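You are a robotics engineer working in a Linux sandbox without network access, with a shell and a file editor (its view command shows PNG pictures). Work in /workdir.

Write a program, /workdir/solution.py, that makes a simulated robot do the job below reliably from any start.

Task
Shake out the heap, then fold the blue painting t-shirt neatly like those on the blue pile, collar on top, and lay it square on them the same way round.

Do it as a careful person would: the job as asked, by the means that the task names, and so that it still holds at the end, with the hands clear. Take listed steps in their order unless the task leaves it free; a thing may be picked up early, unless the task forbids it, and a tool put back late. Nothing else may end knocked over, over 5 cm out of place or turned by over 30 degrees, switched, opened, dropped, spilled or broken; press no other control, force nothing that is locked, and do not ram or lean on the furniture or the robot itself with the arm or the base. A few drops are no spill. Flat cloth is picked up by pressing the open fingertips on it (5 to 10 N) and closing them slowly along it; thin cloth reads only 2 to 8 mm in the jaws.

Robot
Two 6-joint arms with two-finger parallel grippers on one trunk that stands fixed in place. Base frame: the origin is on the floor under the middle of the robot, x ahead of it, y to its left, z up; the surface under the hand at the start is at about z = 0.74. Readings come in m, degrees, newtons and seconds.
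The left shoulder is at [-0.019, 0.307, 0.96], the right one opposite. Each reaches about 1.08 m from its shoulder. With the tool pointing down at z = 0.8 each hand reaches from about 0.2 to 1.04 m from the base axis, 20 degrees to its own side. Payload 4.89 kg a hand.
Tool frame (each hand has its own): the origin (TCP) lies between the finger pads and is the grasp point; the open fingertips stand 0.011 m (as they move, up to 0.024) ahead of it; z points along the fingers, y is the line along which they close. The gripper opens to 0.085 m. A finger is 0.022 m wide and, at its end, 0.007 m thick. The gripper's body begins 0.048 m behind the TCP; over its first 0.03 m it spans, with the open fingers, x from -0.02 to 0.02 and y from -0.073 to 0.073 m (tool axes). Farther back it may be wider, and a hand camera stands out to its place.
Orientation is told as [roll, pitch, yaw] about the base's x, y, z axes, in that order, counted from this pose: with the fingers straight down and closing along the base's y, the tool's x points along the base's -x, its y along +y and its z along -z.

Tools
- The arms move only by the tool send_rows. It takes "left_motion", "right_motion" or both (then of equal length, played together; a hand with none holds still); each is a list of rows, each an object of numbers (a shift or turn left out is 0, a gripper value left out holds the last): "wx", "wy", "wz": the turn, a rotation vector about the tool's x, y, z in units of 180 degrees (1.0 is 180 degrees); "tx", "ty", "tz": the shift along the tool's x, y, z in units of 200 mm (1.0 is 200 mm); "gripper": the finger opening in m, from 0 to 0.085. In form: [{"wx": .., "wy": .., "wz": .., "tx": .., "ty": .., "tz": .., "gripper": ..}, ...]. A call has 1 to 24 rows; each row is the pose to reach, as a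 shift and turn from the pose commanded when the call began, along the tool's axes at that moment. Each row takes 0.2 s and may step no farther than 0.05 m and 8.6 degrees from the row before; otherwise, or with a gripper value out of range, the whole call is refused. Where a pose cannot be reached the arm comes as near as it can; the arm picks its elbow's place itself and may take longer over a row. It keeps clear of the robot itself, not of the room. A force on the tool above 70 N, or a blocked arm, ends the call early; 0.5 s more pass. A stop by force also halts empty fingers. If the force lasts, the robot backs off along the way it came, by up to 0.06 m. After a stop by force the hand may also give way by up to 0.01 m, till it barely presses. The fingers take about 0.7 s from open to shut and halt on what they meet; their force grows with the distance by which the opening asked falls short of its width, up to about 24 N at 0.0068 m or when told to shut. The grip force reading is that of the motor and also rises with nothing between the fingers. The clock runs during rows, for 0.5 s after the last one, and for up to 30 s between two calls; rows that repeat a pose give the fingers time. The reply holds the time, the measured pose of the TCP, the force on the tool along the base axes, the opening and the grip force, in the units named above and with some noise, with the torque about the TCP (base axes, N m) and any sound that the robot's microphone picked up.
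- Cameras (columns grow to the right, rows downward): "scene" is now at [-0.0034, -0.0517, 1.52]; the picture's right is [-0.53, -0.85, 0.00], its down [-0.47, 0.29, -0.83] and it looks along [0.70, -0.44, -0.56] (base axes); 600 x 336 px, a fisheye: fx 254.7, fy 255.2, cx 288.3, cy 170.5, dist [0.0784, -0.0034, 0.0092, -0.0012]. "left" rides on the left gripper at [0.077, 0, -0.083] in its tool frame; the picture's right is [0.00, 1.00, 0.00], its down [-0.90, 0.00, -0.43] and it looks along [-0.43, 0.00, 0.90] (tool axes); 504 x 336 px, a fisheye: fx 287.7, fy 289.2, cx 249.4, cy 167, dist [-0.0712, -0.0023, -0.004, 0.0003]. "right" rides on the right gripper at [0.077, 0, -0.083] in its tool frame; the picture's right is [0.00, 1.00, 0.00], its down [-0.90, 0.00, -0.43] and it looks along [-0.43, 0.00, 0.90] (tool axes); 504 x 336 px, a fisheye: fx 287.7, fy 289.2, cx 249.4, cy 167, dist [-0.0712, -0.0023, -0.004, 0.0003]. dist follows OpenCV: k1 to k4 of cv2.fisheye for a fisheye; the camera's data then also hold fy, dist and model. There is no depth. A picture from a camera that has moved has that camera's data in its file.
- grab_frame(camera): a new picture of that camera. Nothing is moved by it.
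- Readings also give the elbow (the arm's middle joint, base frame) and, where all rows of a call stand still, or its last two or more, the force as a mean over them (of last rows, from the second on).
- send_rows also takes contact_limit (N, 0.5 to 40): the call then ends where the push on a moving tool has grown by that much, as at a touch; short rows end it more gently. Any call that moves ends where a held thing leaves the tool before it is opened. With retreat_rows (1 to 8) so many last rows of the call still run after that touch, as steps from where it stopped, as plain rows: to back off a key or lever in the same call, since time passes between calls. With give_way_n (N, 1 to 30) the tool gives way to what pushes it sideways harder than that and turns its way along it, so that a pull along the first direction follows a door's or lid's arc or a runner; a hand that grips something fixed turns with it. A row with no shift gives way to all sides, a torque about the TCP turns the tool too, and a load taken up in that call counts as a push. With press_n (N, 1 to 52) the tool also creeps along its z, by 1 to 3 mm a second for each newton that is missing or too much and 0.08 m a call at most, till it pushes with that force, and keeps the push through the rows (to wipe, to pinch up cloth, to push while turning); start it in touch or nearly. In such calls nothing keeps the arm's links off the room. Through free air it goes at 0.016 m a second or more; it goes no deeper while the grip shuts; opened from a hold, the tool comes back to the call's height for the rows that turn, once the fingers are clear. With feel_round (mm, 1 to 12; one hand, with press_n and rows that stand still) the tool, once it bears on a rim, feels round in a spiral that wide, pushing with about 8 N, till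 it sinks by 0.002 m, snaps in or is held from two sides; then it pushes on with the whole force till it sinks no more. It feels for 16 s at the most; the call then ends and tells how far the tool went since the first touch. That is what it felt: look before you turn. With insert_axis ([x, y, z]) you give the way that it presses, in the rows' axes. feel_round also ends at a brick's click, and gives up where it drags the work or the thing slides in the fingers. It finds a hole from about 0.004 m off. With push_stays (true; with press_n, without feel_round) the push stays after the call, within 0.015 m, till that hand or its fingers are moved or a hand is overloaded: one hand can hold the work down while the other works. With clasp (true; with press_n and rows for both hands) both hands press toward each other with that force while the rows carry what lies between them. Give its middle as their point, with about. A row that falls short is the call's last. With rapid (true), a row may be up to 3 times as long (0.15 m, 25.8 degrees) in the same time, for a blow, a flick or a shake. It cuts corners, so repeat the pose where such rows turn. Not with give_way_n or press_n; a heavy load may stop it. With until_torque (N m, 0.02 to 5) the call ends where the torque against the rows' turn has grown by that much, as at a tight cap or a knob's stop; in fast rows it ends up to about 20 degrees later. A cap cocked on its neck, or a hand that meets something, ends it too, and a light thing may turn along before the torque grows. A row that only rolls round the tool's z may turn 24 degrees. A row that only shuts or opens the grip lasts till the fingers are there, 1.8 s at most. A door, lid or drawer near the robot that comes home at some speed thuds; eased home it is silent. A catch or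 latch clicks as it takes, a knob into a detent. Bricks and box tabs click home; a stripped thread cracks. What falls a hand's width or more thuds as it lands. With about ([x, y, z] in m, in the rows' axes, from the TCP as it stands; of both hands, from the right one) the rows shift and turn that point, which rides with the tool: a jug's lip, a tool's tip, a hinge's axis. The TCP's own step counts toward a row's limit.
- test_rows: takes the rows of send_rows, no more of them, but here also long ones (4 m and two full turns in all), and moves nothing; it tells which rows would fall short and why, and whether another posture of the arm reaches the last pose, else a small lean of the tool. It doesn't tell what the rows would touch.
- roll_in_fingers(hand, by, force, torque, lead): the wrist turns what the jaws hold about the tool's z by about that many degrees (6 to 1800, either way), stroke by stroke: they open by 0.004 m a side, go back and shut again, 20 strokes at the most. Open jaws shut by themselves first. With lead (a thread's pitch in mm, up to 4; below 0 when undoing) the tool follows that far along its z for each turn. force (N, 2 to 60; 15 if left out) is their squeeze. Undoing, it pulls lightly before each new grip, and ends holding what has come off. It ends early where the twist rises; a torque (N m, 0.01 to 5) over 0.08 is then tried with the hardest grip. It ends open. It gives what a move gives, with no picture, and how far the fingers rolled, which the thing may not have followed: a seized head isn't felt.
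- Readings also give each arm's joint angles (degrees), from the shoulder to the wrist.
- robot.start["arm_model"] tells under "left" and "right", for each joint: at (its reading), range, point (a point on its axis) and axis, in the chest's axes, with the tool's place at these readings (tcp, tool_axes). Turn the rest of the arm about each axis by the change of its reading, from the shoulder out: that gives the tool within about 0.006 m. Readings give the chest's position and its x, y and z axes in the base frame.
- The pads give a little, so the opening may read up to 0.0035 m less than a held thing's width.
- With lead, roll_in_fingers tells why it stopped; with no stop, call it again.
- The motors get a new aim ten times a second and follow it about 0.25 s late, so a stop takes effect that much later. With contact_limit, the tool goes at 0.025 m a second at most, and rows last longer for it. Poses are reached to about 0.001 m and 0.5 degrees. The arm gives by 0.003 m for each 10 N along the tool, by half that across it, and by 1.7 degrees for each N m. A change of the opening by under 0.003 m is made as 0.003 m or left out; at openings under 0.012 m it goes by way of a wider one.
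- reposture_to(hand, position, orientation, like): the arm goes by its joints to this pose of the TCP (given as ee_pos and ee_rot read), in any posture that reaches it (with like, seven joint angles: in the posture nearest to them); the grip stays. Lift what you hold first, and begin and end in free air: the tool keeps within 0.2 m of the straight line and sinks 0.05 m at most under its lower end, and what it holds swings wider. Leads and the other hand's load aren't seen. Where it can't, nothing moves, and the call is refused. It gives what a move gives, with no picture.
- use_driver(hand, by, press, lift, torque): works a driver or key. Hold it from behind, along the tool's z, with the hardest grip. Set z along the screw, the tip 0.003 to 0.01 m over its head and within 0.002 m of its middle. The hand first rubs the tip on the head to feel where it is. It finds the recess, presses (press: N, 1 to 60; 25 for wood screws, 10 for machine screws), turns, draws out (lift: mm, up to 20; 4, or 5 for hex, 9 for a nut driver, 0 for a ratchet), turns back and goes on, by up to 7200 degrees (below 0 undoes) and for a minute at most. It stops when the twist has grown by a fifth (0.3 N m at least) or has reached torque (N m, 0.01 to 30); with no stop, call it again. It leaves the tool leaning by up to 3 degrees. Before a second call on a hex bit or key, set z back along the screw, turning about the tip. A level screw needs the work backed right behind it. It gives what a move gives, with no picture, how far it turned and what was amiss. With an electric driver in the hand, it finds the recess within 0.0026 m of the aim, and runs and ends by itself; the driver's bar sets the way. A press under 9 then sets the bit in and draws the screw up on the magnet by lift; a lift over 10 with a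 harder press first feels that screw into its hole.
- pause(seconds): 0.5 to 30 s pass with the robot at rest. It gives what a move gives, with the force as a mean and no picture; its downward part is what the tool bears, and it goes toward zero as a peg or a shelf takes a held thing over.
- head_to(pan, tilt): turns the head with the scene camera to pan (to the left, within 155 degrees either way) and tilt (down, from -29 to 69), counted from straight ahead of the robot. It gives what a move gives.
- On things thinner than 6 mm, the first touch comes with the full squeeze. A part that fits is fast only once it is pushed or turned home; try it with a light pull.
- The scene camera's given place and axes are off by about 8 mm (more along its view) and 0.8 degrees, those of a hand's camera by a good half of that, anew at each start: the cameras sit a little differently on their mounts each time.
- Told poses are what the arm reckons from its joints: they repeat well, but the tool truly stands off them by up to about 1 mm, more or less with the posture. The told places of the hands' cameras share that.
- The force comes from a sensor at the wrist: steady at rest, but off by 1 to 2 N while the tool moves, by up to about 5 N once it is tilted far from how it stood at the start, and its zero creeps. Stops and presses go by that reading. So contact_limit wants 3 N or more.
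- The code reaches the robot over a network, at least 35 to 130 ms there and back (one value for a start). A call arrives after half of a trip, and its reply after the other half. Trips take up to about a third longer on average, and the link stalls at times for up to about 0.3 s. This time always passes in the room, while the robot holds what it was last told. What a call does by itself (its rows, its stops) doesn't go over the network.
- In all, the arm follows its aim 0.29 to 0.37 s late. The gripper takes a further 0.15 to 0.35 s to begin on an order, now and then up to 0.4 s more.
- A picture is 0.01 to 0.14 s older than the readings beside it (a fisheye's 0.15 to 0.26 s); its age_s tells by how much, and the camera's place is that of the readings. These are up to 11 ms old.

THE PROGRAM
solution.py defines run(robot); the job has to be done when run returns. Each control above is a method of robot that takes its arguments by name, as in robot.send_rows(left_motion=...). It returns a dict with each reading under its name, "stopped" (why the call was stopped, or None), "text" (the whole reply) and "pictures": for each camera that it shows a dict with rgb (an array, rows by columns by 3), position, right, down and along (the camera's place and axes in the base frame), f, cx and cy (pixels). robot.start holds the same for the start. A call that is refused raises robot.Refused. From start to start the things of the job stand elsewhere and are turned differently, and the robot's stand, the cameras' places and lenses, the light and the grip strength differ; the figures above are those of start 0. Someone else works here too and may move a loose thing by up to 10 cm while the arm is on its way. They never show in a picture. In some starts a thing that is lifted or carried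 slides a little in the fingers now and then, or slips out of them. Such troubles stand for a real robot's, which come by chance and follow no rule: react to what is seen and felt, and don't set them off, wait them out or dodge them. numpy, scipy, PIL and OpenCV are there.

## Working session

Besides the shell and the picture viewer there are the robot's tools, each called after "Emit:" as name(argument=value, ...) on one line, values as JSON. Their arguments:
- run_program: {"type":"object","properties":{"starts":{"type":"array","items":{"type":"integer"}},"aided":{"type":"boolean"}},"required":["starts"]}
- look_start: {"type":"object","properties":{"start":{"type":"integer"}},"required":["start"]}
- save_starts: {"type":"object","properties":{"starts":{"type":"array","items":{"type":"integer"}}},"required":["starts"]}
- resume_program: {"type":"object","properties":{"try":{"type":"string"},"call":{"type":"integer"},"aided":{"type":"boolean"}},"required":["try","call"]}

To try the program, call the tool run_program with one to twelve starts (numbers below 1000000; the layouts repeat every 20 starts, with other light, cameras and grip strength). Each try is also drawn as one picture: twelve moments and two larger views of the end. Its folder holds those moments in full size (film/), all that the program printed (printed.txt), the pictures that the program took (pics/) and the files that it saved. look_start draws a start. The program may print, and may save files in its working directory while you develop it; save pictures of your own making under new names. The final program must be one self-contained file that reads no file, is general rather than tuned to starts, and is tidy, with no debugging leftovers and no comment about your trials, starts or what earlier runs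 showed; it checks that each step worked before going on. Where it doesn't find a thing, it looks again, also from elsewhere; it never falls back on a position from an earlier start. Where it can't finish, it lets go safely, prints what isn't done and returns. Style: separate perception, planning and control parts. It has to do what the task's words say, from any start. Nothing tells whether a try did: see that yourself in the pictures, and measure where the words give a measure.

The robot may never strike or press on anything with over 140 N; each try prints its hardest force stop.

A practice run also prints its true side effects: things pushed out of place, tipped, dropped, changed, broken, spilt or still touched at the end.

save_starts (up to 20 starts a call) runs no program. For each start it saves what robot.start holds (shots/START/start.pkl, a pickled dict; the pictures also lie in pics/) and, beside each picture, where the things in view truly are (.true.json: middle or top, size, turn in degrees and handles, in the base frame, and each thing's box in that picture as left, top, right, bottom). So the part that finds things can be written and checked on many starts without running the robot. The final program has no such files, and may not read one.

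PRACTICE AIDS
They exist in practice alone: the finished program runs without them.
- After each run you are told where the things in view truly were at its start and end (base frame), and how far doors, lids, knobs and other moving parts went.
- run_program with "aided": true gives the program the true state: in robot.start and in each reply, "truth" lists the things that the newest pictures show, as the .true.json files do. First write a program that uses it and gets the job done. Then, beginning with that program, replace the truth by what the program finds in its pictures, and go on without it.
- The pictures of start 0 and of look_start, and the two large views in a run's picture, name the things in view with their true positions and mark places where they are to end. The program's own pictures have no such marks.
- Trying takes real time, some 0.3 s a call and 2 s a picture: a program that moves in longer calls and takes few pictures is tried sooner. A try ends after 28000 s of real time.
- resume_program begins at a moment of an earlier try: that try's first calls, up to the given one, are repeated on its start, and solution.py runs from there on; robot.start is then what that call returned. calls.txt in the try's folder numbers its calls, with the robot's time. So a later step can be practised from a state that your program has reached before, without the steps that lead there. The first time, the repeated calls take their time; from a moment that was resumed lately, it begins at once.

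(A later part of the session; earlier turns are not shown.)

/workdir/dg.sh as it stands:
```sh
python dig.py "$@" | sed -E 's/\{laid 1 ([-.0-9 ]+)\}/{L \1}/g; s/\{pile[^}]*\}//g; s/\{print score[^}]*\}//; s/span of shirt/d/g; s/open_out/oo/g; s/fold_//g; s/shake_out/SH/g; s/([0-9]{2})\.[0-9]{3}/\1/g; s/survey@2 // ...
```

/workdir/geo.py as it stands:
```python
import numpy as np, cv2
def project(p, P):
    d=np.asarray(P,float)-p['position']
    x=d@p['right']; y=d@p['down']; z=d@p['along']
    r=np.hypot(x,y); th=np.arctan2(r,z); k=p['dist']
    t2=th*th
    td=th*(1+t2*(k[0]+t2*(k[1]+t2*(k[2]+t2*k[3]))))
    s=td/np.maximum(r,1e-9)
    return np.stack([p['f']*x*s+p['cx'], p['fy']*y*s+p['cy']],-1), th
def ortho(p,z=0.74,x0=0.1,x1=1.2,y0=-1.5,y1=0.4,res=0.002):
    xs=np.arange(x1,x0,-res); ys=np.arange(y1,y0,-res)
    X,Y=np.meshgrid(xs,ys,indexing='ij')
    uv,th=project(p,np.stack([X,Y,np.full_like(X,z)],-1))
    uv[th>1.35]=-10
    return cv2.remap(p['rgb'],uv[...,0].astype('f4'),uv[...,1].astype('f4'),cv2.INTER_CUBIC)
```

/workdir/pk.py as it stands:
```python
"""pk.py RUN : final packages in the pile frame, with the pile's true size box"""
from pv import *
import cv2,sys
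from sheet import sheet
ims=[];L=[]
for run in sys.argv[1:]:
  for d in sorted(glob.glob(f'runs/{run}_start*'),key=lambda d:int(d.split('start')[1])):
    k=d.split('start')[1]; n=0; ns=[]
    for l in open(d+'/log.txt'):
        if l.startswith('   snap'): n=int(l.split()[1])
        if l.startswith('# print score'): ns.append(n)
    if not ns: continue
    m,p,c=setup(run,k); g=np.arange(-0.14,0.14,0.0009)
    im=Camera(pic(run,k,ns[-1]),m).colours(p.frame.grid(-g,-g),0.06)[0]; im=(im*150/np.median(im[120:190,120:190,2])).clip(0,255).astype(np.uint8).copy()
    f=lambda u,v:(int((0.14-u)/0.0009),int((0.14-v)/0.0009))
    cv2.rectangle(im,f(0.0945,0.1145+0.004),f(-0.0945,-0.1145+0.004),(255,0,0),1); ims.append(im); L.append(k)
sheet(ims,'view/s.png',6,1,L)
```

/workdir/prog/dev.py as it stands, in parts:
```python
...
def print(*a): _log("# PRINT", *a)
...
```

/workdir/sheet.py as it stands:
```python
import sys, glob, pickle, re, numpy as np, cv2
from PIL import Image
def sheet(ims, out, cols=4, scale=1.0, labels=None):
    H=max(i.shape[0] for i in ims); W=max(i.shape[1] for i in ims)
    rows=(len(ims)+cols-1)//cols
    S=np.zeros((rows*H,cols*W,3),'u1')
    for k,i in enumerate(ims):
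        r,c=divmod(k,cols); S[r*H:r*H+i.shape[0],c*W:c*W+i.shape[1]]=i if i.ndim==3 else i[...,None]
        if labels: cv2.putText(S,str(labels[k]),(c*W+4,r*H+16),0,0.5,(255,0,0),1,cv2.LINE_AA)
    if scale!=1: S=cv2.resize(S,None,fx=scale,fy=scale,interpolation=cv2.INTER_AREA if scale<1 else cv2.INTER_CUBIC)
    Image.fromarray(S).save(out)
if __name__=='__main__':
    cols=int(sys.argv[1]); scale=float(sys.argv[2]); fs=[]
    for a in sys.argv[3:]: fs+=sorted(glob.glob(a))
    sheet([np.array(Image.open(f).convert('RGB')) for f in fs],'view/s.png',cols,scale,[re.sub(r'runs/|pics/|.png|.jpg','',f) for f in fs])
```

```bash
cd /workdir && sh dg.sh 023 | sed -E 's/\{L [^}]*\} //g; s/ g[0-9.,]+//g; s/\{sleeves ([-.0-9]+) [-.0-9]+ ([-.0-9]+) [-.0-9]+ [^}]*\}/{sl \1 \2}/g; s/\{crease[^}]*\} //g; s/\{hem edge None\}/-/g; s/\{d (.[0-9]+)\}/d\1/g'
```

```text
== runs/023_start0
  <8> d.243 - SH@29 s=450:2.0 <9> <10> {open shaken .318 .289 F F} d.464 SH@72 s=320:2.6 <11> {open laid .326 .431 F T} slide@107 <12> {sl -.214 .224} near_side@120 <13> <14> <15> {sl -.215 .238} near_side@174 <16> far_side@189 <17> slide@205 <18>  <19> drape@222 <20> {draped -.010 -.337 2.291 .087 -.089} onto_pile@247 inspect@264 <21>  {placed .011 .003 4.000 .004 .001 .001 .186 .220 .910} {PRINT Starting over: forced} take_off@266 <22> dangle@268 <23> {open dangled None} d.453 - SH@296 s=502:1.9 <24> <25> {open shaken None} d.493 - dangle@335 <26> {open dangled None} d.403 - dangle@362 <27> {open dangled None} d.372 - dangle@384 <28> {open dangled None} d.376 - SH@408 s=426:1.2 <29> <30> {open shaken None} d.432 - dangle@447 <31> {open dangled None} d.466 - SH@475 s=491:3.8 <32> <33> {open shaken .316 .303 F F} d.501 SH@509 s=323:2.9 <34> {open laid .326 .431 F T} slide@544 <35> {sl -.186 .222} near_side@556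 <36> <37> <38> {open laid .328 .431 F T} slide@581 <39> {sl -.234 .222} near_side@591 <40> far_side@610 <41> slide@630 <42>  <43> drape@648 <44> {draped .006 -.321 1.145 .089 -.091} onto_pile@673 inspect@690 <45> {print score .937} {placed .006 .003 -2.000 .038 -.006 .028 .186 .211 .948} {PRINT Starting over: it is too large, a part of it sticks out} take_off@691 <46> dangle@693 <47> {open dangled None} d.423 - SH@722 {time limit}
== runs/023_start1
  <8> d.239 - SH@27 s=450:1.6 <9> {open shaken .314 .285 F F} d.463 SH@66 s=315:3.2 <10> {open laid .318 .429 F T} slide@100 <11> {sl -.184 .193} near_side@112 <12> <13> <14> <15> {open laid .314 .431 F T} slide@164 <16> {sl -.177 .223} near_side@173 <17> <18> {sl -.199 .222} near_side@200 <19> <20> <21> {open laid .316 .429 F T} slide@226 <22> {sl -.205 .223} near_side@236 <23> far_side@253 <24> {PRINT Starting over: the sides are not folded straight} <25> {open folded None} d.453 - dangle@271 <26> {open dangled None} d.440 - SH@294 s=439:2.2 <27> <28> {open shaken None} d.450 - SH@330 s=364:2.3 <29> <30> {open shaken None} d.433 - dangle@361 <31> {open dangled None} d.276 - dangle@388 <32> {open dangled None} d.477 - SH@412 s=502:2.3 <33> <34> {open shaken .314 .309 F F} d.496 SH@449 s=304:3.1 <35> {open laid .318 .425 F T} slide@483 <36> {sl -.189 .206} near_side@494 <37> <38> {sl -.205 .233} near_side@536 <39> far_side@553 <40> slide@569 <41>  <42> drape@586 <43> {draped -.006 -.333 1.144 .085 -.085} onto_pile@611 inspect@628 <44>  {placed -.003 .006 .000 -.000 -.003 .003 .174 .218 .938}
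== runs/023_start2
  <8> <9> d.243 - SH@30 s=450:1.6 <10> {open shaken .322 .295 F F} d.485 SH@73 s=323:3.2 <11> <12> {open laid .326 .431 F T} slide@110 <13> {sl -.204 .227} near_side@123 <14> <15> <16> {open laid .328 .435 F T} slide@150 <17> {sl -.213 .227} near_side@160 <18> far_side@174 <19> slide@194 <20>  <21> drape@211 <22> {draped -.004 -.335 1.145 .089 -.093} {PRINT Starting over: the strip does not lie in line with the pile} <23> {open folded None} d.239 - dangle@236 <24> {open dangled None} d.436 - SH@259 s=460:2.0 <25> <26> {open shaken None} d.510 {hem edge 1} SH@297 s=275:3.6 <27> <28> {open laid .310 .431 T T} d.493 SH@333 s=295:3.4 <29> {open laid .302 .413 F T} slide@369 <30> {sl -.212 .177} near_side@384 <31> <32> {sl -.236 .228} near_side@420 <33> far_side@441 <34> slide@458 <35>  <36> drape@476 <37> {draped -.013 -.335 2.290 .089 -.093} onto_pile@501 inspect@518 <38>  {placed -.004 -.007 4.000 .009 -.001 .001 .194 .216 .894}
== runs/023_start3
  <8> d.241 - SH@28 s=500:2.5 {MISHAP left} {!! the cloth is not in the fingers} put_down@67 <9> {open folded None} d.269 - dangle@79 <10> {open dangled None} d.388 - dangle@107 <11> {open dangled None} d.406 - SH@131 s=480:1.6 <12> <13> {open shaken None} d.494 {hem edge 1} dangle@174 <14> {open dangled None} d.489 - SH@202 s=516:1.4 <15> <16> {open shaken None} d.524 - SH@240 s=318:1.6 <17> <18> {open shaken .302 .427 T F} d.494 SH@276 s=302:2.4 <19> {open laid .306 .433 F T} slide@307 <20> {sl -.156 .202} near_side@321 <21> <22> {sl -.168 .251} near_side@356 <23> <24> {open laid .316 .437 F T} slide@373 <25> {sl -.171 .251} near_side@382 <26> <27> {open laid .314 .435 F T} slide@399 <28> {sl -.173 .251} {PRINT Starting over: the shoulders do not lie flat} <29> {open folded .318 .435 F T} d.506 SH@411 s=301:1.6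 <30> {open laid .312 .435 F T} slide@447 <31> {sl -.220 .208} near_side@459 <32> <33> {sl -.225 .241} near_side@483 <34> far_side@498 <35> slide@514 <36>  <37> drape@531 <38> {draped -.005 -.343 .000 .096 -.093} onto_pile@555 inspect@573 <39>  {placed -.003 .005 .000 .010 -.000 .005 .198 .230 .936}
== runs/023_start4
  <8> d.244 - SH@31 s=450:2.0 <9> <10> {open shaken .318 .297 T F} d.476 SH@77 s=321:4.2 <11> {open laid .318 .419 F T} slide@112 <12> {sl -.203 .202} near_side@127 <13> <14> {sl -.231 .241} near_side@171 <15> far_side@188 <16> slide@204 <17>  <18> drape@221 EXTRA {'stopped in row 4 (right hand)': 'the held thing left the tool; the commanded pose is now the {!! stopped in row 4 (right hand): the held thing left the tool; the commanded pose is now the measured one} put_down@243 <19> {PRINT Starting over: the sides are not folded straight} <20> {open folded None} d.256 - dangle@251 <21> {open dangled None} d.458 - SH@280 s=482:1.7 <22> <23> {open shaken None} d.490 - dangle@312 <24> {open dangled None} d.423 - SH@341 s=501:1.3 <25> <26> {open shaken None} d.513 - SH@380 s=348:4.1 <27> {open shaken None} d.466 - SH@417 s=278:1.2 <28> {open shaken .296 .395 T T} d.477 - SH@448 EXTRA {'left hand out of reach, approached as far as the arm can': 'row 4 (row 4: the arm would meet {!! a hand fell short of its aim} put_down@459 EXTRA {'left hand out of reach, approached as far as the arm can': 'row 1 (row 1: the arm would meet <29> <30> {open shaken None} d.486 {hem edge 1} SH@468 s=437:3.8 <31> <32> {open shaken .316 .325 F F} d.486 SH@516 s=305:3.8 <33> {open laid .322 .419 F T} slide@553 <34> {sl -.195 .198} near_side@567 <35> <36> <37> <38> {open laid .322 .431 F T} slide@615 <39> {sl -.200 .240} near_side@624 <40> <41> <42> {open laid .326 .431 F T} slide@652 <43>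 {sl -.219 .236} near_side@662 <44> far_side@680 <45> slide@695 <46>  <47> drape@712 {time limit}
== runs/023_start5
  <8> <9> d.242 - SH@31 s=425:1.3 <10> <11> {open shaken .320 .291 F F} d.480 SH@76 s=319:2.9 {MISHAP right} {!! the cloth is not in the fingers} put_down@94 <12> {open folded None} d.301 - dangle@106 <13> {open dangled None} d.474 - SH@134 s=499:1.4 <14> <15> {open shaken None} d.486 - SH@176 s=455:2.0 <16> <17> {open shaken .318 .305 F F} d.482 SH@215 s=322:5.1 <18> {open laid .318 .429 F T} slide@251 <19> {sl -.183 .223} near_side@263 <20> <21> {sl -.221 .244} near_side@308 <22> far_side@329 <23> slide@344 <24>  <25> drape@362 <26> {draped .000 -.342 2.290 .093 -.093} onto_pile@386 inspect@403 <27>  {placed .009 .008 -2.000 .007 -.000 .004 .190 .226 .943}
== runs/023_start6
  <8> d.241 - SH@30 s=450:2.1 <9> {open shaken .318 .287 F F} d.477 SH@73 s=321:3.0 {MISHAP left right} {!! the cloth is not in the fingers} put_down@97 <10> {open shaken None} d.330 - SH@104 s=346:3.4 <11> <12> {open shaken .314 .369 T F} d.476 SH@143 s=346:1.6 <13> <14> {open laid .306 .373 F F} d.488 - dangle@181 <15> {open dangled None} d.485 - SH@206 s=484:1.5 <16> <17> {open shaken .318 .361 F F} d.496 SH@244 s=309:3.9 <18> {open laid .320 .413 F T} slide@280 <19> {sl -.189 .197} near_side@294 <20> <21> {sl -.235 .222} near_side@344 <22> far_side@362 <23> slide@377 <24>  <25> drape@395 <26> {draped -.012 -.343 .000 .087 -.083} onto_pile@421 inspect@438 <27>  {placed .000 .008 2.000 -.002 -.001 .002 .174 .222 .932}
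== runs/023_start7
  <8> d.242 - SH@28 s=450:1.5 <9> <10> {open shaken .318 .281 F F} d.483 SH@73 s=323:3.9 <11> {open laid .322 .425 F T} slide@105 <12> {sl -.201 .187} near_side@118 <13> <14> <15> <16> {open laid .322 .433 F T} slide@170 <17> {sl -.190 .239} near_side@179 <18> <19> {sl -.200 .240} near_side@207 <20> <21> <22> {open laid .322 .435 F T} slide@240 <23> {sl -.248 .235} near_side@250 {MISHAP right} {!! the cloth is not in the fingers} put_down@264 <24> {sl -.166 .236} {PRINT Starting over: the shoulders do not lie flat} <25> {open folded .314 .433 F T} d.504 SH@273 EXTRA {'left hand out of reach, approached as far as the arm can': 'row 7 (row 7: the arm would meet {!! a hand fell short of its aim} put_down@284 <26> {open folded None} d.379 - dangle@296 <27> {open dangled None} d.453 - SH@323 s=502:2.6 <28> <29> {open shaken None} d.482 {hem edge 1} dangle@361 <30> {open dangled None} d.314 - dangle@386 <31> {open dangled None} d.463 - SH@409 s=488:2.6 <32> <33> {open shaken None} d.489 {hem edge 1} SH@447 s=500:2.0 <34> {open laid None} d.483 - SH@497 s=329:1.5 <35> <36> {open shaken .318 .429 F T} slide@532 <37> {sl -.277 .210} near_side@544 <38> <39> <40> {open shaken .320 .433 F T} slide@571 <41> {sl -.274 .212} {PRINT Starting over: the shoulders do not lie flat} <42> {open folded .322 .433 F T} d.515 SH@582 EXTRA {'left hand out of reach, approached as far as the arm can': 'row 8 (row 8: the arm would meet {!! a hand fell short of its aim} put_down@589 <43> {open folded None} d.425 - dangle@601 <44> {open dangled None} d.381 - dangle@624 <45> {open dangled None} d.405 - SH@647 s=429:2.8 <46> <47> {open shaken None} d.436 - SH@684 s=410:1.7 <48> {time limit}
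== runs/023_start8
  <8> <9> d.240 - SH@32 s=475:1.3 <10> {open shaken .318 .309 F F} d.480 SH@77 s=321:2.2 <11> {open laid .324 .423 F T} slide@112 <12> {sl -.212 .196} near_side@125 <13> <14> <15> {open laid .322 .433 F T} slide@171 <16> {sl -.224 .246} near_side@182 <17> far_side@201 <18> slide@218 <19> <20>  <21> drape@240 <22> {draped -.008 -.337 2.290 .093 -.092} onto_pile@264 inspect@282 <23>  {placed .002 .011 -2.000 .006 .002 .003 .194 .226 .946} {PRINT Starting over: forced} take_off@283 <24> dangle@285 <25> {open dangled None} d.429 - SH@315 s=503:2.5 <26> <27> {open shaken None} d.502 {hem edge 1} SH@358 s=292:1.9 <28> {open laid .300 .397 F T} slide@393 <29> {sl -.181 .191} near_side@407 <30> {!! the cloth is not in the fingers} put_down@450 <31> {sl -.242 .154} near_side@456 <32> <33> <34> {open laid .308 .393 F T} slide@483 <35> {sl -.234 .221} near_side@493 <36> far_side@514 <37> slide@529 <38> <39>  <40> drape@548 {!! the cloth is not in the fingers} put_down@554 <41> drape@560 <42> {draped -.001 -.328 -7.988 .101 -.099} onto_pile@584 inspect@602 <43> {print score .941} {placed .007 .001 2.000 .025 -.006 .004 .218 .217 .861} {PRINT Starting over: it is too large} take_off@603 <44> dangle@605 <45> {open dangled None} d.426 - SH@636 s=477:1.8 <46> <47> {open shaken None} d.476 {hem edge 1} SH@674 s=360:1.3 <48> <49> {open shaken None} d.478 {hem edge 1} SH@707 EXTRA {'right hand out of reach, approached as far as the arm can': 'row 7 (row 7: the arm would mee {!! a hand fell short of its aim} put_down@720 {time limit}
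== runs/023_start9
  <8> d.243 - SH@30 s=450:2.6 <9> <10> {open shaken .316 .293 T F} d.466 SH@77 s=292:1.3 <11> {open laid .314 .413 F T} slide@111 <12> {sl -.210 .228} near_side@125 <13> <14> {sl -.228 .235} near_side@154 <15> far_side@171 <16> {PRINT Starting over: the sides are not folded straight} <17> {open folded None} d.436 - dangle@190 <18> {open dangled None} d.456 - SH@219 s=457:1.6 <19> <20> {open shaken None} d.478 {hem edge 1} SH@256 s=225:6.7 <21> {open laid None} d.436 - SH@285 s=490:1.9 <22> <23> {open shaken .314 .327 T F} d.498 SH@334 s=305:3.2 <24> {open laid .314 .391 F T} slide@369 <25> {sl -.214 .194} near_side@381 <26> <27> <28> {open laid .318 .383 F T} slide@435 <29> {sl -.242 .242} near_side@447 <30> far_side@466 <31> slide@485 <32>  <33> drape@503 <34> {draped .006 -.324 -2.290 .088 -.089} onto_pile@528 inspect@545 <35>  {placed .006 .003 .000 .004 -.005 .002 .190 .206 .908}
== runs/023_start10
  <8> d.242 - SH@30 s=450:2.9 <9> <10> {open shaken .318 .279 F F} d.466 SH@70 s=316:2.3 <11> {open laid .314 .429 F T} slide@105 <12> {sl -.213 .160} near_side@117 <13> <14> <15> <16> {open laid .322 .433 F T} slide@164 <17> {sl -.235 .213} near_side@175 <18> far_side@194 <19> slide@210 <20>  <21> drape@228 <22> {draped -.015 -.337 2.290 .095 -.090} onto_pile@253 {MISHAP left} inspect@270 <23>  {PRINT Starting over: it does not lie front up on the pile} take_off@271 <24> <25> {open folded None} d.224 - dangle@276 <26> {open dangled None} d.408 - dangle@299 <27> {open dangled None} d.450 - SH@323 s=477:1.4 <28> <29> {open shaken None} d.470 - SH@357 s=306:1.8 <30> <31> {open shaken .310 .411 F T} slide@395 <32> {sl -.247 .230} near_side@410 <33> far_side@431 <34> {PRINT Starting over: the sides are not folded straight} <35> {open folded None} d.453 - dangle@451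 <36> {open dangled None} d.460 - SH@476 s=485:2.1 <37> <38> {open shaken None} d.489 {hem edge 1} SH@510 s=225:1.4 <39> {open laid None} d.462 - SH@541 EXTRA {'left hand out of reach, approached as far as the arm can': 'row 3 (row 3: the arm would meet {!! a hand fell short of its aim} put_down@552 EXTRA {'left hand out of reach, approached as far as the arm can': 'row 1 (row 1: the arm would meet <40> {open laid None} d.485 - SH@560 s=425:2.6 <41> <42> {open shaken .314 .381 T T} d.490 SH@606 s=316:2.6 <43> {open laid .318 .415 F T} slide@642 <44> {sl -.195 .229} near_side@657 <45> <46> {open laid .322 .433 F T} slide@672 <47> {sl -.248 .238} near_side@682 <48> far_side@701 <49> slide@718 {time limit}
== runs/023_start11
  <8> d.245 - SH@29 s=500:3.0 <9> <10> {open shaken .320 .307 T F} d.502 SH@77 s=322:2.8 <11> {open laid .306 .435 F T} slide@112 <12> {sl -.231 .195} near_side@124 <13> <14> {sl -.229 .239} near_side@176 <15> far_side@194 <16> slide@210 <17>  <18> drape@227 <19> {draped -.001 -.334 3.436 .091 -.093} {PRINT Starting over: the strip does not lie in line with the pile} <20> {open folded None} d.244 - dangle@253 <21> {open dangled None} d.451 - SH@280 s=475:3.9 <22> <23> {open shaken None} d.469 {hem edge 1} SH@317 s=379:2.3 <24> <25> {open shaken .306 .423 T T} d.501 SH@355 s=300:4.1 <26> <27> {open laid .304 .443 F T} slide@391 <28> {sl -.169 .247} near_side@404 <29> <30> {sl -.242 .246} near_side@429 <31> far_side@448 <32> slide@463 <33>  <34> drape@480 <35> {draped .009 -.335 -2.290 .095 -.093} onto_pile@504 inspect@520 <36>  {placed .005 -.002 .000 .010 -.004 .002 .198 .218 .927}
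```

```bash
cd /workdir && grep -n -B9 -A5 "held thing left" runs/023_start4/log.txt | grep -v truth | cut -c1-340 | head -30; echo; for k in 7 4 10 8; do echo == $k; grep -B4 "would meet" runs/023_start$k/log.txt | grep -v "truth\|snap" | cut -c1-290; done; echo; grep -A5 "^# open folded \[" runs/023_start3/log.txt | cut -c1-290
```

```text
174-# laid [1 [0.7632 -0.3698] 184.3179 0.1700 0.4330]
175-[221.1s/2060] c120 drape/pinch/touch_down/move/go 7 stop: None l: [0.7276, -0.2984, 0.828] [4.4, -21.4, -86.3] F[-0.8, -0.3, 0.9] g0.0304 0.1 r: [0.7544, -0.4381, 0.8289] [0.1, -12.0, 94.4] F[-0.9, -1.2, 0.3] g0.0296 0.1
176-[222.5s/2070] c121 drape/pinch/touch_down/go 3 stop: None l: [0.7293, -0.2989, 0.7711] [0.3, -24.7, -85.9] F[-0.8, 0.4, 2.8] g0.0304 0.3 r: [0.7551, -0.4388, 0.7694] [0.2, -12.0, 94.4] F[-0.1, -0.3, 2.1] g0.0296 0.1
177-[228.7s/2174] c122 drape/pinch 3 stop: None l: [0.7298, -0.3004, 0.7705] [0.3, -24.9, -85.9] F[-1.6, 0.6, 6.7] g0.0028 25.5 r: [0.7553, -0.4383, 0.7689] [0.0, -12.0, 94.4] F[-1.4, -1.3, 6.3] g0.0032 5.6
178-[232.7s/2258] c123 drape/go 16 stop: None l: [0.3891, -0.3309, 0.7767] [-0.1, -12.1, -85.7] F[0.0, -0.4, 2.1] g0.0028 25.6 r: [0.3986, -0.4647, 0.7752] [0.0, -12.1, 94.4] F[-0.2, -0.2, 1.2] g0.0024 3.2
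179-[234.7s/2321] c124 drape/shove/bear_down 6 stop: None l: [0.3888, -0.3317, 0.7737] [-0.1, -12.1, -85.7] F[-0.7, 0.1, 5.9] g0.0028 25.8 r: [0.3988, -0.4636, 0.7708] [0.0, -12.0, 94.4] F[-0.6, -1.3, 3.3] g0.0012 0.1
180-[236.7s/2372] c125 drape/shove/bear_down 6 stop: None l: [0.3888, -0.3319, 0.7733] [0.0, -12.1, -85.7] F[-0.8, -0.1, 6.6] g0.0028 25.8 r: [0.3989, -0.4635, 0.77] [0.0, -12.0, 94.4] F[-0.8, -0.9, 5.9] g0.0012 0.1
181-[240.2s/2446] c126 drape/shove/go 14 stop: None l: [0.3775, 0.0867, 0.7727] [3.7, -11.4, -104.9] F[-0.1, -1.0, 3.2] g0.0028 26.2 r: [0.3492, -0.0452, 0.7702] [3.6, -11.3, 74.7] F[-0.8, -1.7, 6.1] g0.0012 0.1
182:[241.7s/2476] c127 drape/go 16 stop: stopped in row 4 (right hand): the held thing left the tool; the commanded pose is now the measured one l: [0.4131, 0.078, 0.8691] [3.6, -11.2, -104.8] F[0.2, -0.3, 0.1] g0.0028 26.0 r: [0.3817, -0.0532, 0.8678] [4.2, -11.7, 75.2] F[-0.3, -0.9, -0.5] g0.0 21.1
183:   EXTRA {'stopped in row 4 (right hand)': 'the held thing left the tool; the commanded pose is now the measured one'}
184:# PRINT Trying again: stopped in row 4 (right hand): the held thing left the tool; the commanded pose is now the measured one
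185-[243.2s/2496] c128 put_down/release 1 stop: None l: [0.4133, 0.0779, 0.8693] [3.7, -11.2, -104.8] F[0.2, 0.0, 0.1] g0.0296 0.0 r: [0.3817, -0.0532, 0.8682] [4.2, -11.7, 75.2] F[-0.2, -0.6, -0.5] g0.03 0.1
186-[244.4s/2498] c129 put_down/release/draw_back/move/go 2 stop: None l: [0.4122, 0.0881, 0.918] [3.7, -11.3, -104.8] F[-0.4, 0.3, 0.1] g0.0296 0.1 r: [0.3828, -0.0639, 0.9162] [4.2, -11.7, 75.2] F[-0.7, 0.0, -0.1] g0.03 0.1
188-[246.6s/2501] c130 drape/flat_shirt/shirt/camera/picture 7 stop: None l: [0.4206, 0.34, 1.0942] [0.0, 0.0, 0.0] F[0.4, -0.2, -0.1] g0.0852 0.0 r: [0.3569, -0.0064, 1.2243] [0.0, 0.2, 0.0] F[-0.2, -0.5, -0.6] g0.0852 0.0
189-   snap 19 c131

== 7
[272.6s/2380] c156 open_out/shake_out/pinch/touch_down/move 7 stop: None l: [0.3884, -0.3531, 0.848] [-0.2, -0.1, 7.5] F[-0.4, 0.2, -0.3] g0.0304 0.0 r: [0.6545, -0.3152, 0.8483] [0.3, 0.2, 7.3] F[-0.4, -0.5, 0.2] g0.0304 0.0
[274.8s/2400] c157 open_out/shake_out/pinch/touch_down/go2 3 stop: None l: [0.386, -0.3517, 0.7664] [-0.1, 0.1, 7.6] F[-0.3, 0.0, 3.4] g0.0308 0.8 r: [0.6546, -0.3177, 0.7659] [-0.2, -0.1, 7.3] F[0.2, -0.4, 2.4] g0.0304 0.2
[280.9s/2485] c158 open_out/shake_out/pinch 3 stop: None l: [0.3859, -0.3525, 0.7672] [-0.4, 0.0, 7.6] F[0.5, -0.1, 6.9] g0.0024 43.4 r: [0.6551, -0.3179, 0.7664] [-0.4, -0.3, 7.5] F[-1.5, -0.2, 7.0] g0.004 10.4
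[282.9s/2513] c159 open_out/shake_out/go2/go 21 stop: None l: [0.4321, -0.3387, 0.9832] [0.4, 0.4, -18.4] F[-0.8, -0.5, 0.4] g0.0024 44.3 r: [0.6273, -0.3793, 0.9884] [0.1, 0.0, -19.4] F[0.4, 0.2, -0.6] g0.0036 9.6
   EXTRA {'left hand out of reach, approached as far as the arm can': 'row 7 (row 7: the arm would meet the other arm; short by 0.004 m and 1.0 degrees)'}
--
[582.2s/5497] c302 open_out/shake_out/pinch/touch_down/move 7 stop: None l: [0.3944, -0.3488, 0.8466] [-0.1, -0.1, 7.8] F[-0.1, -0.1, 0.3] g0.0296 0.0 r: [0.6706, -0.3087, 0.8468] [0.2, 0.4, 7.6] F[-0.5, -0.2, 0.1] g0.03 0.0
[583.5s/5503] c303 open_out/shake_out/pinch/touch_down/go2 3 stop: None l: [0.3947, -0.3483, 0.7669] [0.0, 0.1, 7.8] F[-0.4, 0.6, 1.3] g0.03 0.3 r: [0.6715, -0.3113, 0.7666] [0.1, -0.4, 7.6] F[-0.4, -0.4, 0.9] g0.03 0.2
[586.2s/5525] c304 open_out/shake_out/pinch 3 stop: None l: [0.3952, -0.3491, 0.7668] [-0.3, 0.0, 7.7] F[0.5, -0.6, 6.5] g0.004 43.6 r: [0.6722, -0.3114, 0.7664] [-0.1, -0.5, 7.6] F[-0.8, -0.7, 6.7] g0.0024 43.8
[588.5s/5548] c305 open_out/shake_out/go2/go 21 stop: None l: [0.4434, -0.3332, 0.9973] [0.3, 0.5, -21.6] F[-0.2, 0.1, 0.2] g0.004 43.6 r: [0.6341, -0.3903, 1.0112] [0.1, 0.3, -24.9] F[-0.3, 0.0, -0.3] g0.0024 43.7
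   EXTRA {'left hand out of reach, approached as far as the arm can': 'row 8 (row 8: the arm would meet the other arm; short by 0.018 m and 4.0 degrees)', 'right hand out of reach, approached as far as the arm can': 'row 8 (row 8: the arm would meet the other arm; short by 0.005 m and 1.0 
== 4
[448.5s/4526] c219 open_out/shake_out/pinch/touch_down/move 8 stop: None l: [0.4299, -0.4342, 0.8466] [-3.4, -6.3, -19.2] F[0.2, -0.9, 0.0] g0.0304 0.0 r: [0.8027, -0.5718, 0.8463] [0.1, 0.1, -19.5] F[-0.2, -0.4, -0.8] g0.03 0.0
[449.8s/4535] c220 open_out/shake_out/pinch/touch_down/go 3 stop: None l: [0.4279, -0.4388, 0.7676] [-0.6, -8.8, -19.7] F[0.4, 0.0, 0.8] g0.0304 0.4 r: [0.8031, -0.5729, 0.7667] [0.0, -0.1, -20.0] F[-0.6, -0.3, 2.6] g0.03 0.5
[456.0s/4630] c221 open_out/shake_out/pinch 3 stop: None l: [0.4288, -0.4393, 0.7674] [-0.6, -8.7, -19.7] F[0.4, 0.6, 6.8] g0.0036 7.5 r: [0.8035, -0.5726, 0.7669] [-0.2, 0.0, -20.0] F[-0.6, -0.3, 5.8] g0.0036 25.4
[457.6s/4657] c222 open_out/shake_out/go 21 stop: None l: [0.4272, -0.4357, 0.8779] [-4.8, -7.1, -19.6] F[0.3, -0.1, -0.8] g0.0032 7.1 r: [0.802, -0.5722, 0.8824] [-0.1, 0.0, -20.0] F[-0.8, -0.6, -0.9] g0.0036 25.5
   EXTRA {'left hand out of reach, approached as far as the arm can': 'row 4 (row 4: the arm would meet the other arm; short by 0.006 m and 0.0 degrees)'}
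# PRINT Trying again: a hand fell short of its aim
[459.2s/4679] c223 put_down/release 1 stop: None l: [0.4272, -0.4358, 0.8779] [-4.8, -7.1, -19.6] F[0.1, -0.2, -0.6] g0.0304 0.1 r: [0.802, -0.5724, 0.8824] [0.4, 0.1, -20.0] F[-1.0, -0.9, -0.7] g0.0296 0.0
[460.2s/4685] c224 put_down/release/draw_back/move/go 2 stop: None l: [0.4273, -0.4361, 0.8803] [-4.8, -7.1, -19.6] F[0.0, -0.2, 0.0] g0.0304 0.0 r: [0.8018, -0.5723, 0.9075] [0.4, 0.1, -20.0] F[0.1, -0.6, -0.5] g0.0296 0.1
   EXTRA {'left hand out of reach, approached as far as the arm can': 'row 1 (row 1: the arm would meet the other arm; short by 0.023 m and 0.0 degrees)'}
== 10
[541.2s/4734] c270 open_out/shake_out/pinch/touch_down/move 7 stop: None l: [0.348, -0.3711, 0.8453] [0.3, 0.0, -11.3] F[0.2, 0.1, 0.0] g0.0304 0.1 r: [0.768, -0.4553, 0.845] [0.3, 0.2, -11.2] F[0.1, -1.1, 0.2] g0.0301 0.1
[543.4s/4745] c271 open_out/shake_out/pinch/touch_down/go2 3 stop: None l: [0.3503, -0.3724, 0.7674] [-0.4, -0.1, -11.3] F[0.4, 0.1, 2.9] g0.0304 0.1 r: [0.7681, -0.4554, 0.7666] [-0.1, -0.3, -11.7] F[0.6, -0.5, 0.5] g0.0301 0.0
[549.5s/4833] c272 open_out/shake_out/pinch 3 stop: None l: [0.3505, -0.3728, 0.7677] [-0.5, -0.3, -11.3] F[0.1, 1.4, 6.5] g0.0035 28.9 r: [0.7681, -0.4556, 0.7662] [-0.1, -0.3, -11.3] F[-0.3, -0.8, 6.5] g0.0038 6.0
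[550.9s/4857] c273 open_out/shake_out/go2/go 19 stop: None l: [0.3499, -0.3722, 0.8695] [0.3, 0.2, -11.3] F[0.2, -0.2, -0.4] g0.0035 29.2 r: [0.7681, -0.4549, 0.8835] [-0.3, 0.1, -11.3] F[0.1, -0.4, 0.1] g0.0038 6.1
   EXTRA {'left hand out of reach, approached as far as the arm can': 'row 3 (row 3: the arm would meet the other arm; short by 0.014 m and 0.0 degrees)'}
# PRINT Trying again: a hand fell short of its aim
[552.2s/4871] c274 put_down/release 1 stop: None l: [0.3501, -0.3722, 0.8695] [0.2, 0.2, -11.3] F[0.2, -0.1, -0.2] g0.0297 0.1 r: [0.7683, -0.4549, 0.8832] [-0.3, 0.2, -11.3] F[0.4, -0.5, 0.1] g0.0301 0.1
[553.2s/4876] c275 put_down/release/draw_back/move/go2 2 stop: None l: [0.3493, -0.3718, 0.8771] [0.2, 0.2, -11.3] F[0.1, 0.3, 0.0] g0.0297 0.1 r: [0.7679, -0.4548, 0.9083] [-0.3, 0.1, -11.3] F[0.3, -0.4, -0.2] g0.0301 0.0
   EXTRA {'left hand out of reach, approached as far as the arm can': 'row 1 (row 1: the arm would meet the other arm; short by 0.018 m and 0.0 degrees)'}
== 8
[707.0s/6230] c355 open_out/shake_out/pinch/touch_down/move 7 stop: None l: [0.5423, -0.2916, 0.8423] [0.2, 0.2, -1.2] F[0.3, -1.1, -0.2] g0.0299 0.1 r: [0.7808, -0.2943, 0.8471] [-0.2, 0.0, -0.8] F[0.2, -0.5, 0.6] g0.0299 0.1
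[709.4s/6239] c356 open_out/shake_out/pinch/touch_down/go 3 stop: None l: [0.5457, -0.2913, 0.7663] [0.0, -0.1, -0.8] F[0.8, -0.5, 2.2] g0.0304 0.2 r: [0.7808, -0.2953, 0.7679] [0.1, -0.4, -0.8] F[0.4, -0.3, 4.9] g0.0304 0.3
[715.5s/6291] c357 open_out/shake_out/pinch 3 stop: None l: [0.5456, -0.2917, 0.7659] [0.3, 0.0, -0.8] F[-0.1, -0.3, 6.4] g0.0029 5.5 r: [0.7812, -0.2951, 0.7685] [0.1, -0.2, -0.9] F[-0.8, 0.1, 6.6] g0.0035 6.4
[718.7s/6320] c358 open_out/shake_out/go 21 stop: None l: [0.5457, -0.2922, 0.9682] [-0.4, -0.2, -20.6] F[1.1, -0.6, -0.4] g0.002 4.1 r: [0.7427, -0.3291, 0.9444] [0.3, -0.2, -14.9] F[0.2, 0.1, -0.2] g0.0033 5.9
   EXTRA {'right hand out of reach, approached as far as the arm can': 'row 7 (row 7: the arm would meet the other arm; short by 0.031 m and 6.0 degrees)'}

# open folded [0.3180 0.4350 False True]
# span of shirt 0.5066
[410.9s/3707] c206 open_out/shake_out/pinch/touch_down/move 9 stop: None l: [0.6468, -0.317, 0.8481] [7.1, 7.9, -168.5] F[0.8, -0.6, 0.7] g0.0302 0.1 r: [0.3909, -0.3727, 0.846] [-0.4, 0.2, 11.1] F[1.2, 0.1, -1.6] g0.0302 0.1
[412.7s/3716] c207 open_out/shake_out/pinch/touch_down/go 5 stop: None l: [0.6458, -0.3217, 0.7683] [0.3, 21.3, -169.0] F[0.7, 0.1, 0.1] g0.0302 0.1 r: [0.3931, -0.3699, 0.7665] [0.2, -0.2, 11.1] F[1.1, -0.2, 1.4] g0.0302 0.3
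[418.9s/3792] c208 open_out/shake_out/pinch 3 stop: None l: [0.6475, -0.3225, 0.7672] [0.5, 21.4, -168.9] F[0.6, -0.6, 6.4] g0.0029 8.8 r: [0.3934, -0.3697, 0.7667] [0.2, -0.1, 11.2] F[0.4, -0.3, 5.5] g0.0036 12.1
[423.9s/3852] c209 open_out/shake_out/go 21 stop: None l: [0.5442, -0.292, 1.2535] [15.8, -21.6, -85.1] F[0.9, -0.4, -0.1] g0.0029 8.7 r: [0.5798, -0.5236, 1.2519] [-0.1, 0.2, 97.7] F[0.4, 0.5, -1.5] g0.0036 11.1
```

```bash
cd /workdir && cat ov.py; python pk.py 023
```

```text
import sys,glob,pickle,re,numpy as np
from geo import *; from sheet import sheet
# ov.py cols res size z run start:snap,snap ...   (centred on the blue cloth)
def view(f,res,size,z,centre=None,gain=1.35):
    p=next(iter(pickle.load(open(f,'rb'))['pictures'].values()))
    if centre is None:
        o,a=np.array(p['position']),np.array(p['along']); c=(o+a*(z-o[2])/a[2])[:2]+[0.0,0]
        for r in (0.3,0.22):
            im=ortho(p,z,c[0]-r,c[0]+r,c[1]-r,c[1]+r,0.004).astype(float); m=(im[...,2]-im[...,0])>0.05*(im[...,2]+im[...,0]+20)
            from scipy import ndimage
            lab,n=ndimage.label(m)
            if n:
                k=np.argmax(np.bincount(lab.ravel())[1:])+1; rr,cc=np.nonzero(lab==k); c=np.array([c[0]+r-(rr.min()+rr.max())/2*0.004,c[1]+r-(cc.min()+cc.max())/2*0.004])
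    else: c=centre
    return np.clip(ortho(p,z,c[0]-size/2,c[0]+size/2,c[1]-size/2,c[1]+size/2,res)*gain,0,255).astype('u1')
if __name__=='__main__':
    cols,res,size,z,run=int(sys.argv[1]),*map(float,sys.argv[2:5]),sys.argv[5]; ims=[];L=[]
    for a in sys.argv[6:]:
        k,ns=a.split(':')
        for n in ns.split(','):
            fs=sorted(glob.glob(f'runs/{run}_start{k}/snap_*.pkl')); n=int(n); f=fs[n-1 if n>0 else n]
            ims.append(view(f,res,size,z)); L.append(f'{k}:{int(f[-6:-4])}')
    sheet(ims,'view/s.png',cols,1,L)
```

View /workdir/view/s.png

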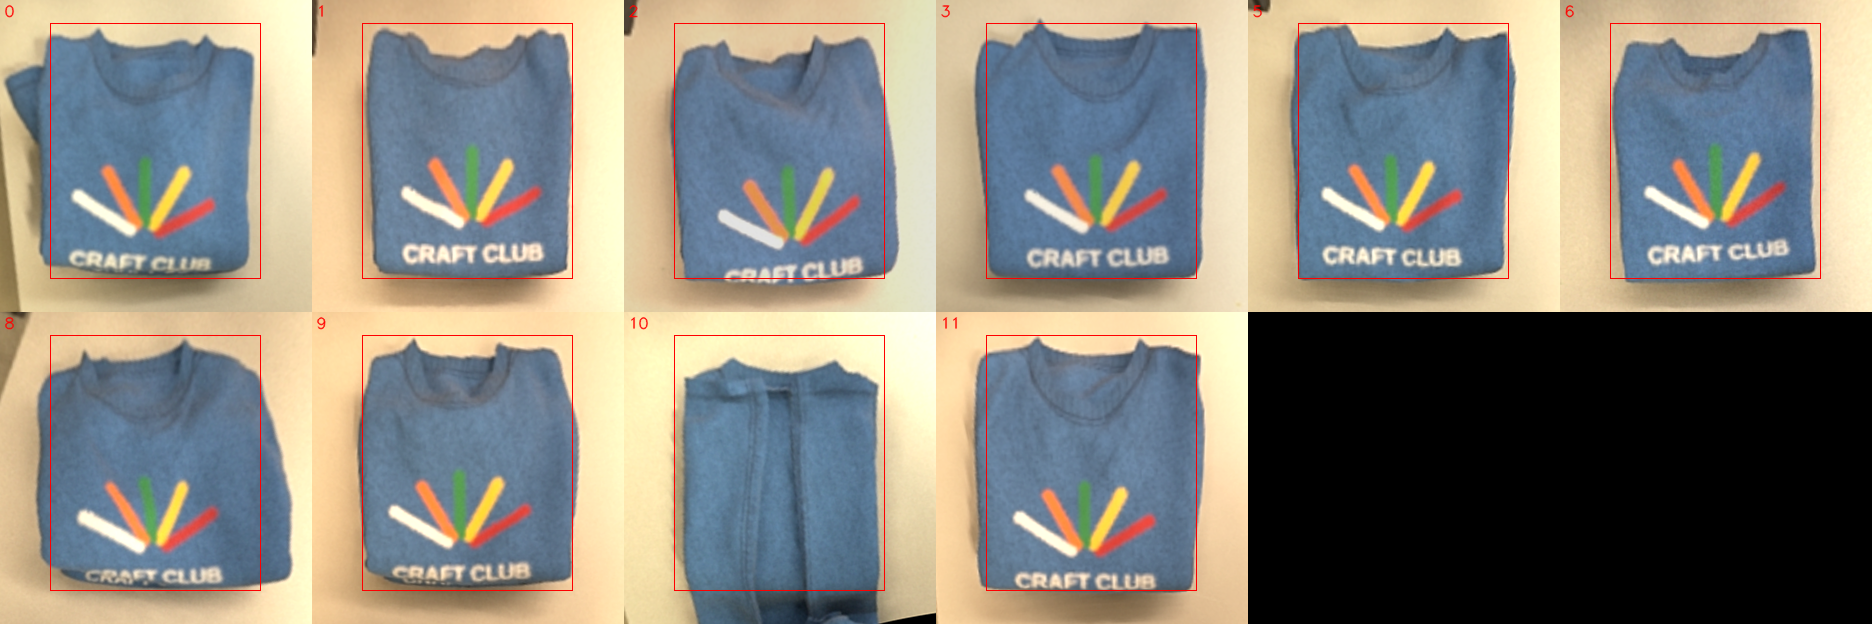

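```bash
cd /workdir && python - <<'E'
import re,glob,collections,numpy as np
rows=[]
for f in sorted(glob.glob('runs/02[0-3]_start*/log.txt'))+sorted(glob.glob('runs/01[89]_start*/log.txt')):
    seq=[]
    for l in open(f):
        m=re.match(r'\[[^\]]*\] c\d+ (\S+) ',l)
        if not m: continue
        n=m.group(1); g=re.findall(r'([lr]): .*? g([\d.]+) ([\d.]+)',l)
        if n=='drape/pinch': seq=[g]
        elif seq and n.startswith('drape/') and 'release' not in n and 'shirt' not in n: seq.append(g)
        elif seq:
            for h in (0,1):
                s=[(float(x[h][1])*1000,float(x[h][2])) for x in seq if len(x)==2]
                rows.append((f[5:-8],'lr'[h],s))
            seq=[]
print(len(rows))
for r in sorted(rows,key=lambda r:min(x[1] for x in r[2]))[:14]: print(r[0],r[1],' '.join(f'{a:.1f}/{b:.0f}' for a,b in r[2]))
print(np.percentile([r[2][0][1] for r in rows],[5,25,50,75,95]))
E
python ov.py 6 0.0019 0.6 0.745 023 0:39,41,44 3:20,22,25,28 7:12,17,19,23,37,41 8:35,37,40,42 9:29
```

```text
150
023_start4 r 3.2/6 2.4/3 1.2/0 1.2/0 1.2/0 0.0/21
020_start238 l 2.4/4 1.6/37 1.6/37 1.6/36 1.6/36
022_start414 r 2.7/4 2.0/42 2.0/41 2.0/42 2.0/42
019_start119 r 3.2/6 3.2/6 3.2/6 3.2/6 3.2/5
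021_start304 r 2.4/7 2.4/7 2.4/7 2.4/8 2.4/6
020_start209 r 3.8/7 3.8/7 3.8/7 3.8/6 3.5/6
020_start238 r 3.6/7 3.6/7 3.6/7 3.6/6 3.6/6
019_start104 r 3.2/10 3.2/9 3.2/9 3.2/9 2.9/9
020_start203 l 4.8/10 4.8/10 3.6/32 3.6/32 3.6/32
019_start114 r 4.0/11 4.0/10 4.0/10 4.0/11 4.0/10
022_start404 l 3.3/12 2.7/10 2.7/11 2.7/11 2.7/11
021_start319 l 3.1/12 3.1/12 3.1/12 3.1/12 3.1/12
020_start222 l 0.0/18
023_start8 l 0.0/19
[ 9.845 24.1   29.8   36.375 42.955]
```

View /workdir/view/s.png

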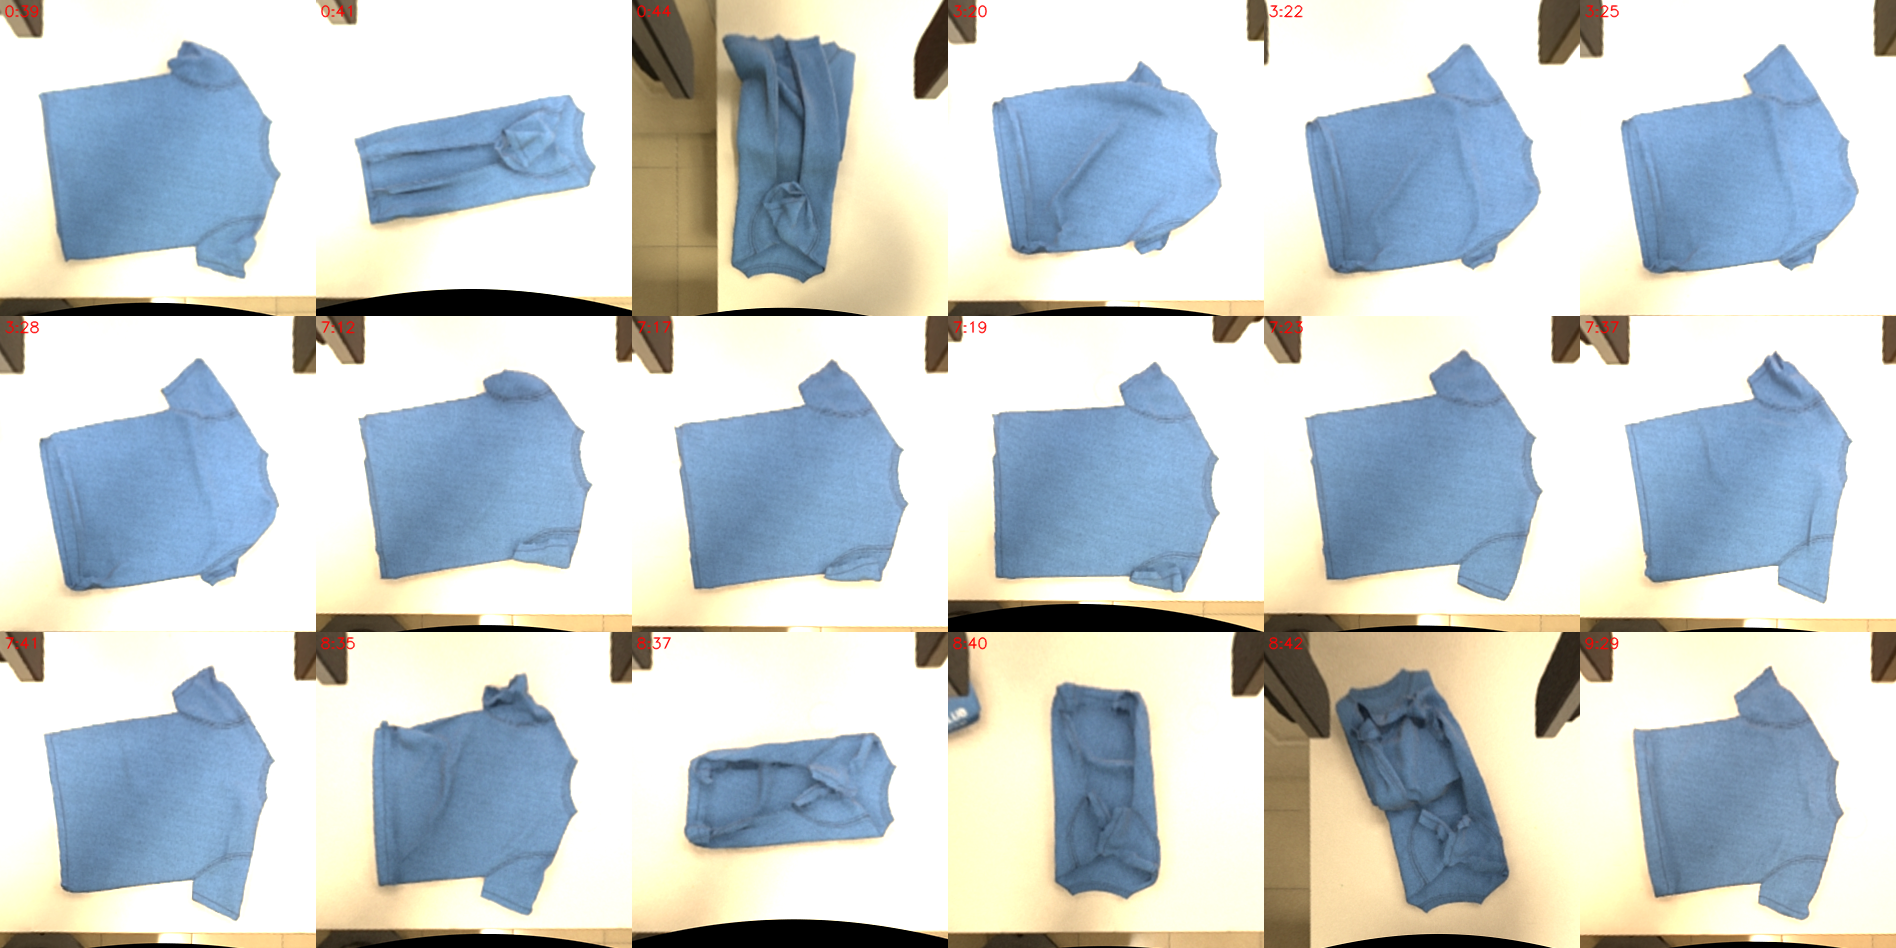

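```bash
cd /workdir && python tips.py 023; python - <<'E'
import glob,numpy as np,cv2
from PIL import Image
from sheet import sheet
ims=[];L=[]
for d in sorted(glob.glob('runs/022_start*')):
    im=np.array(Image.open(sorted(glob.glob(d+'/film/*.png'))[-1]).convert('RGB'))
    if not ims: print(im.shape)
    f=im.astype(float); m=((f[...,2]-f[...,0])>0.12*(f[...,2]+f[...,0]+20))&(f[...,2]>f[...,1]*1.12)
    from scipy import ndimage
    lab,n=ndimage.label(ndimage.binary_closing(m,iterations=2)); k=np.argmax(np.bincount(lab.ravel())[1:])+1; r,c=np.nonzero(lab==k); r,c=int(r.mean()),int(c.mean())
    s=im.shape[1]//12; ims.append(cv2.resize(im[r-s:r+s,c-s:c+s],(310,310),interpolation=cv2.INTER_CUBIC)); L.append(d[-3:])
sheet(ims,'view/s.png',6,1,L)
E
```

```text
023_start0 | ( +30 -241 -22) ( +13 -239 -30) (  -6 -331 -40) top 0.811 | (  +3  -16  +9) ( +14  +15 +14) ( +11  +94  +3) top 0.823
023_start1 | ( +43 -247 -31) (  -5 -240 -28) (  +0 -329 -40) top 0.805 | ( +16   -8 +12) (  +0  +17 +22) (  +4  +91  +1) top 0.821
023_start2 | ( +12 -229 -28) ( -38 -213 -23) (  -5 -332 -38) top 0.822 | (  -1  -30  +7) ( -32  -11 +33) (  +7  +86  +1) top 0.83
023_start3 | ( +34 -252 -31) ( -39 -254 -32) (  -7 -340 -40) top 0.806 | ( +19   +5 +12) ( -16  +36 +14) (  -3 +106  +1) top 0.817
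023_start5 | ( +46 -254 -31) (  -2 -235 -29) ( +10 -336 -40) top 0.799 | ( +12  +15 +11) ( -15  +12 +18) ( +11 +101  +1) top 0.817
023_start6 | (  +3 -255 -17) ( -62 -224 -35) ( -16 -337 -39) top 0.812 | (  -9  -24 +10) ( -44   -0 +31) (  -1  +92  +1) top 0.826
023_start8 | ( +28 -247 -20) (  -3 -263 -24) (  -8 -333 -38) top 0.807 | ( +23  +20 +10) (  +5  +41 +12) (  +1 +107  +1) top 0.822
023_start9 | ( +47 -231 -30) ( -46 -223 -24) ( +17 -324 -40) top 0.832 | ( +14   -4 +16) ( -49  +17 +31) (  +4 +102  +1) top 0.826
023_start10 | ( -42 -239 -12) ( -35 -219 -26) ( -29 -326 -40) top 0.809 | ( -46 -144 -19) ( -22 -186 -19) ( -72 -263 -40) top 0.809
023_start11 | ( +39 -237 -31) ( -38 -249 -32) ( +10 -334 -39) top 0.802 | ( +22  +25 +13) ( -31  +31 +22) (  +3 +103  +1) top 0.817
(400, 640, 3)
```

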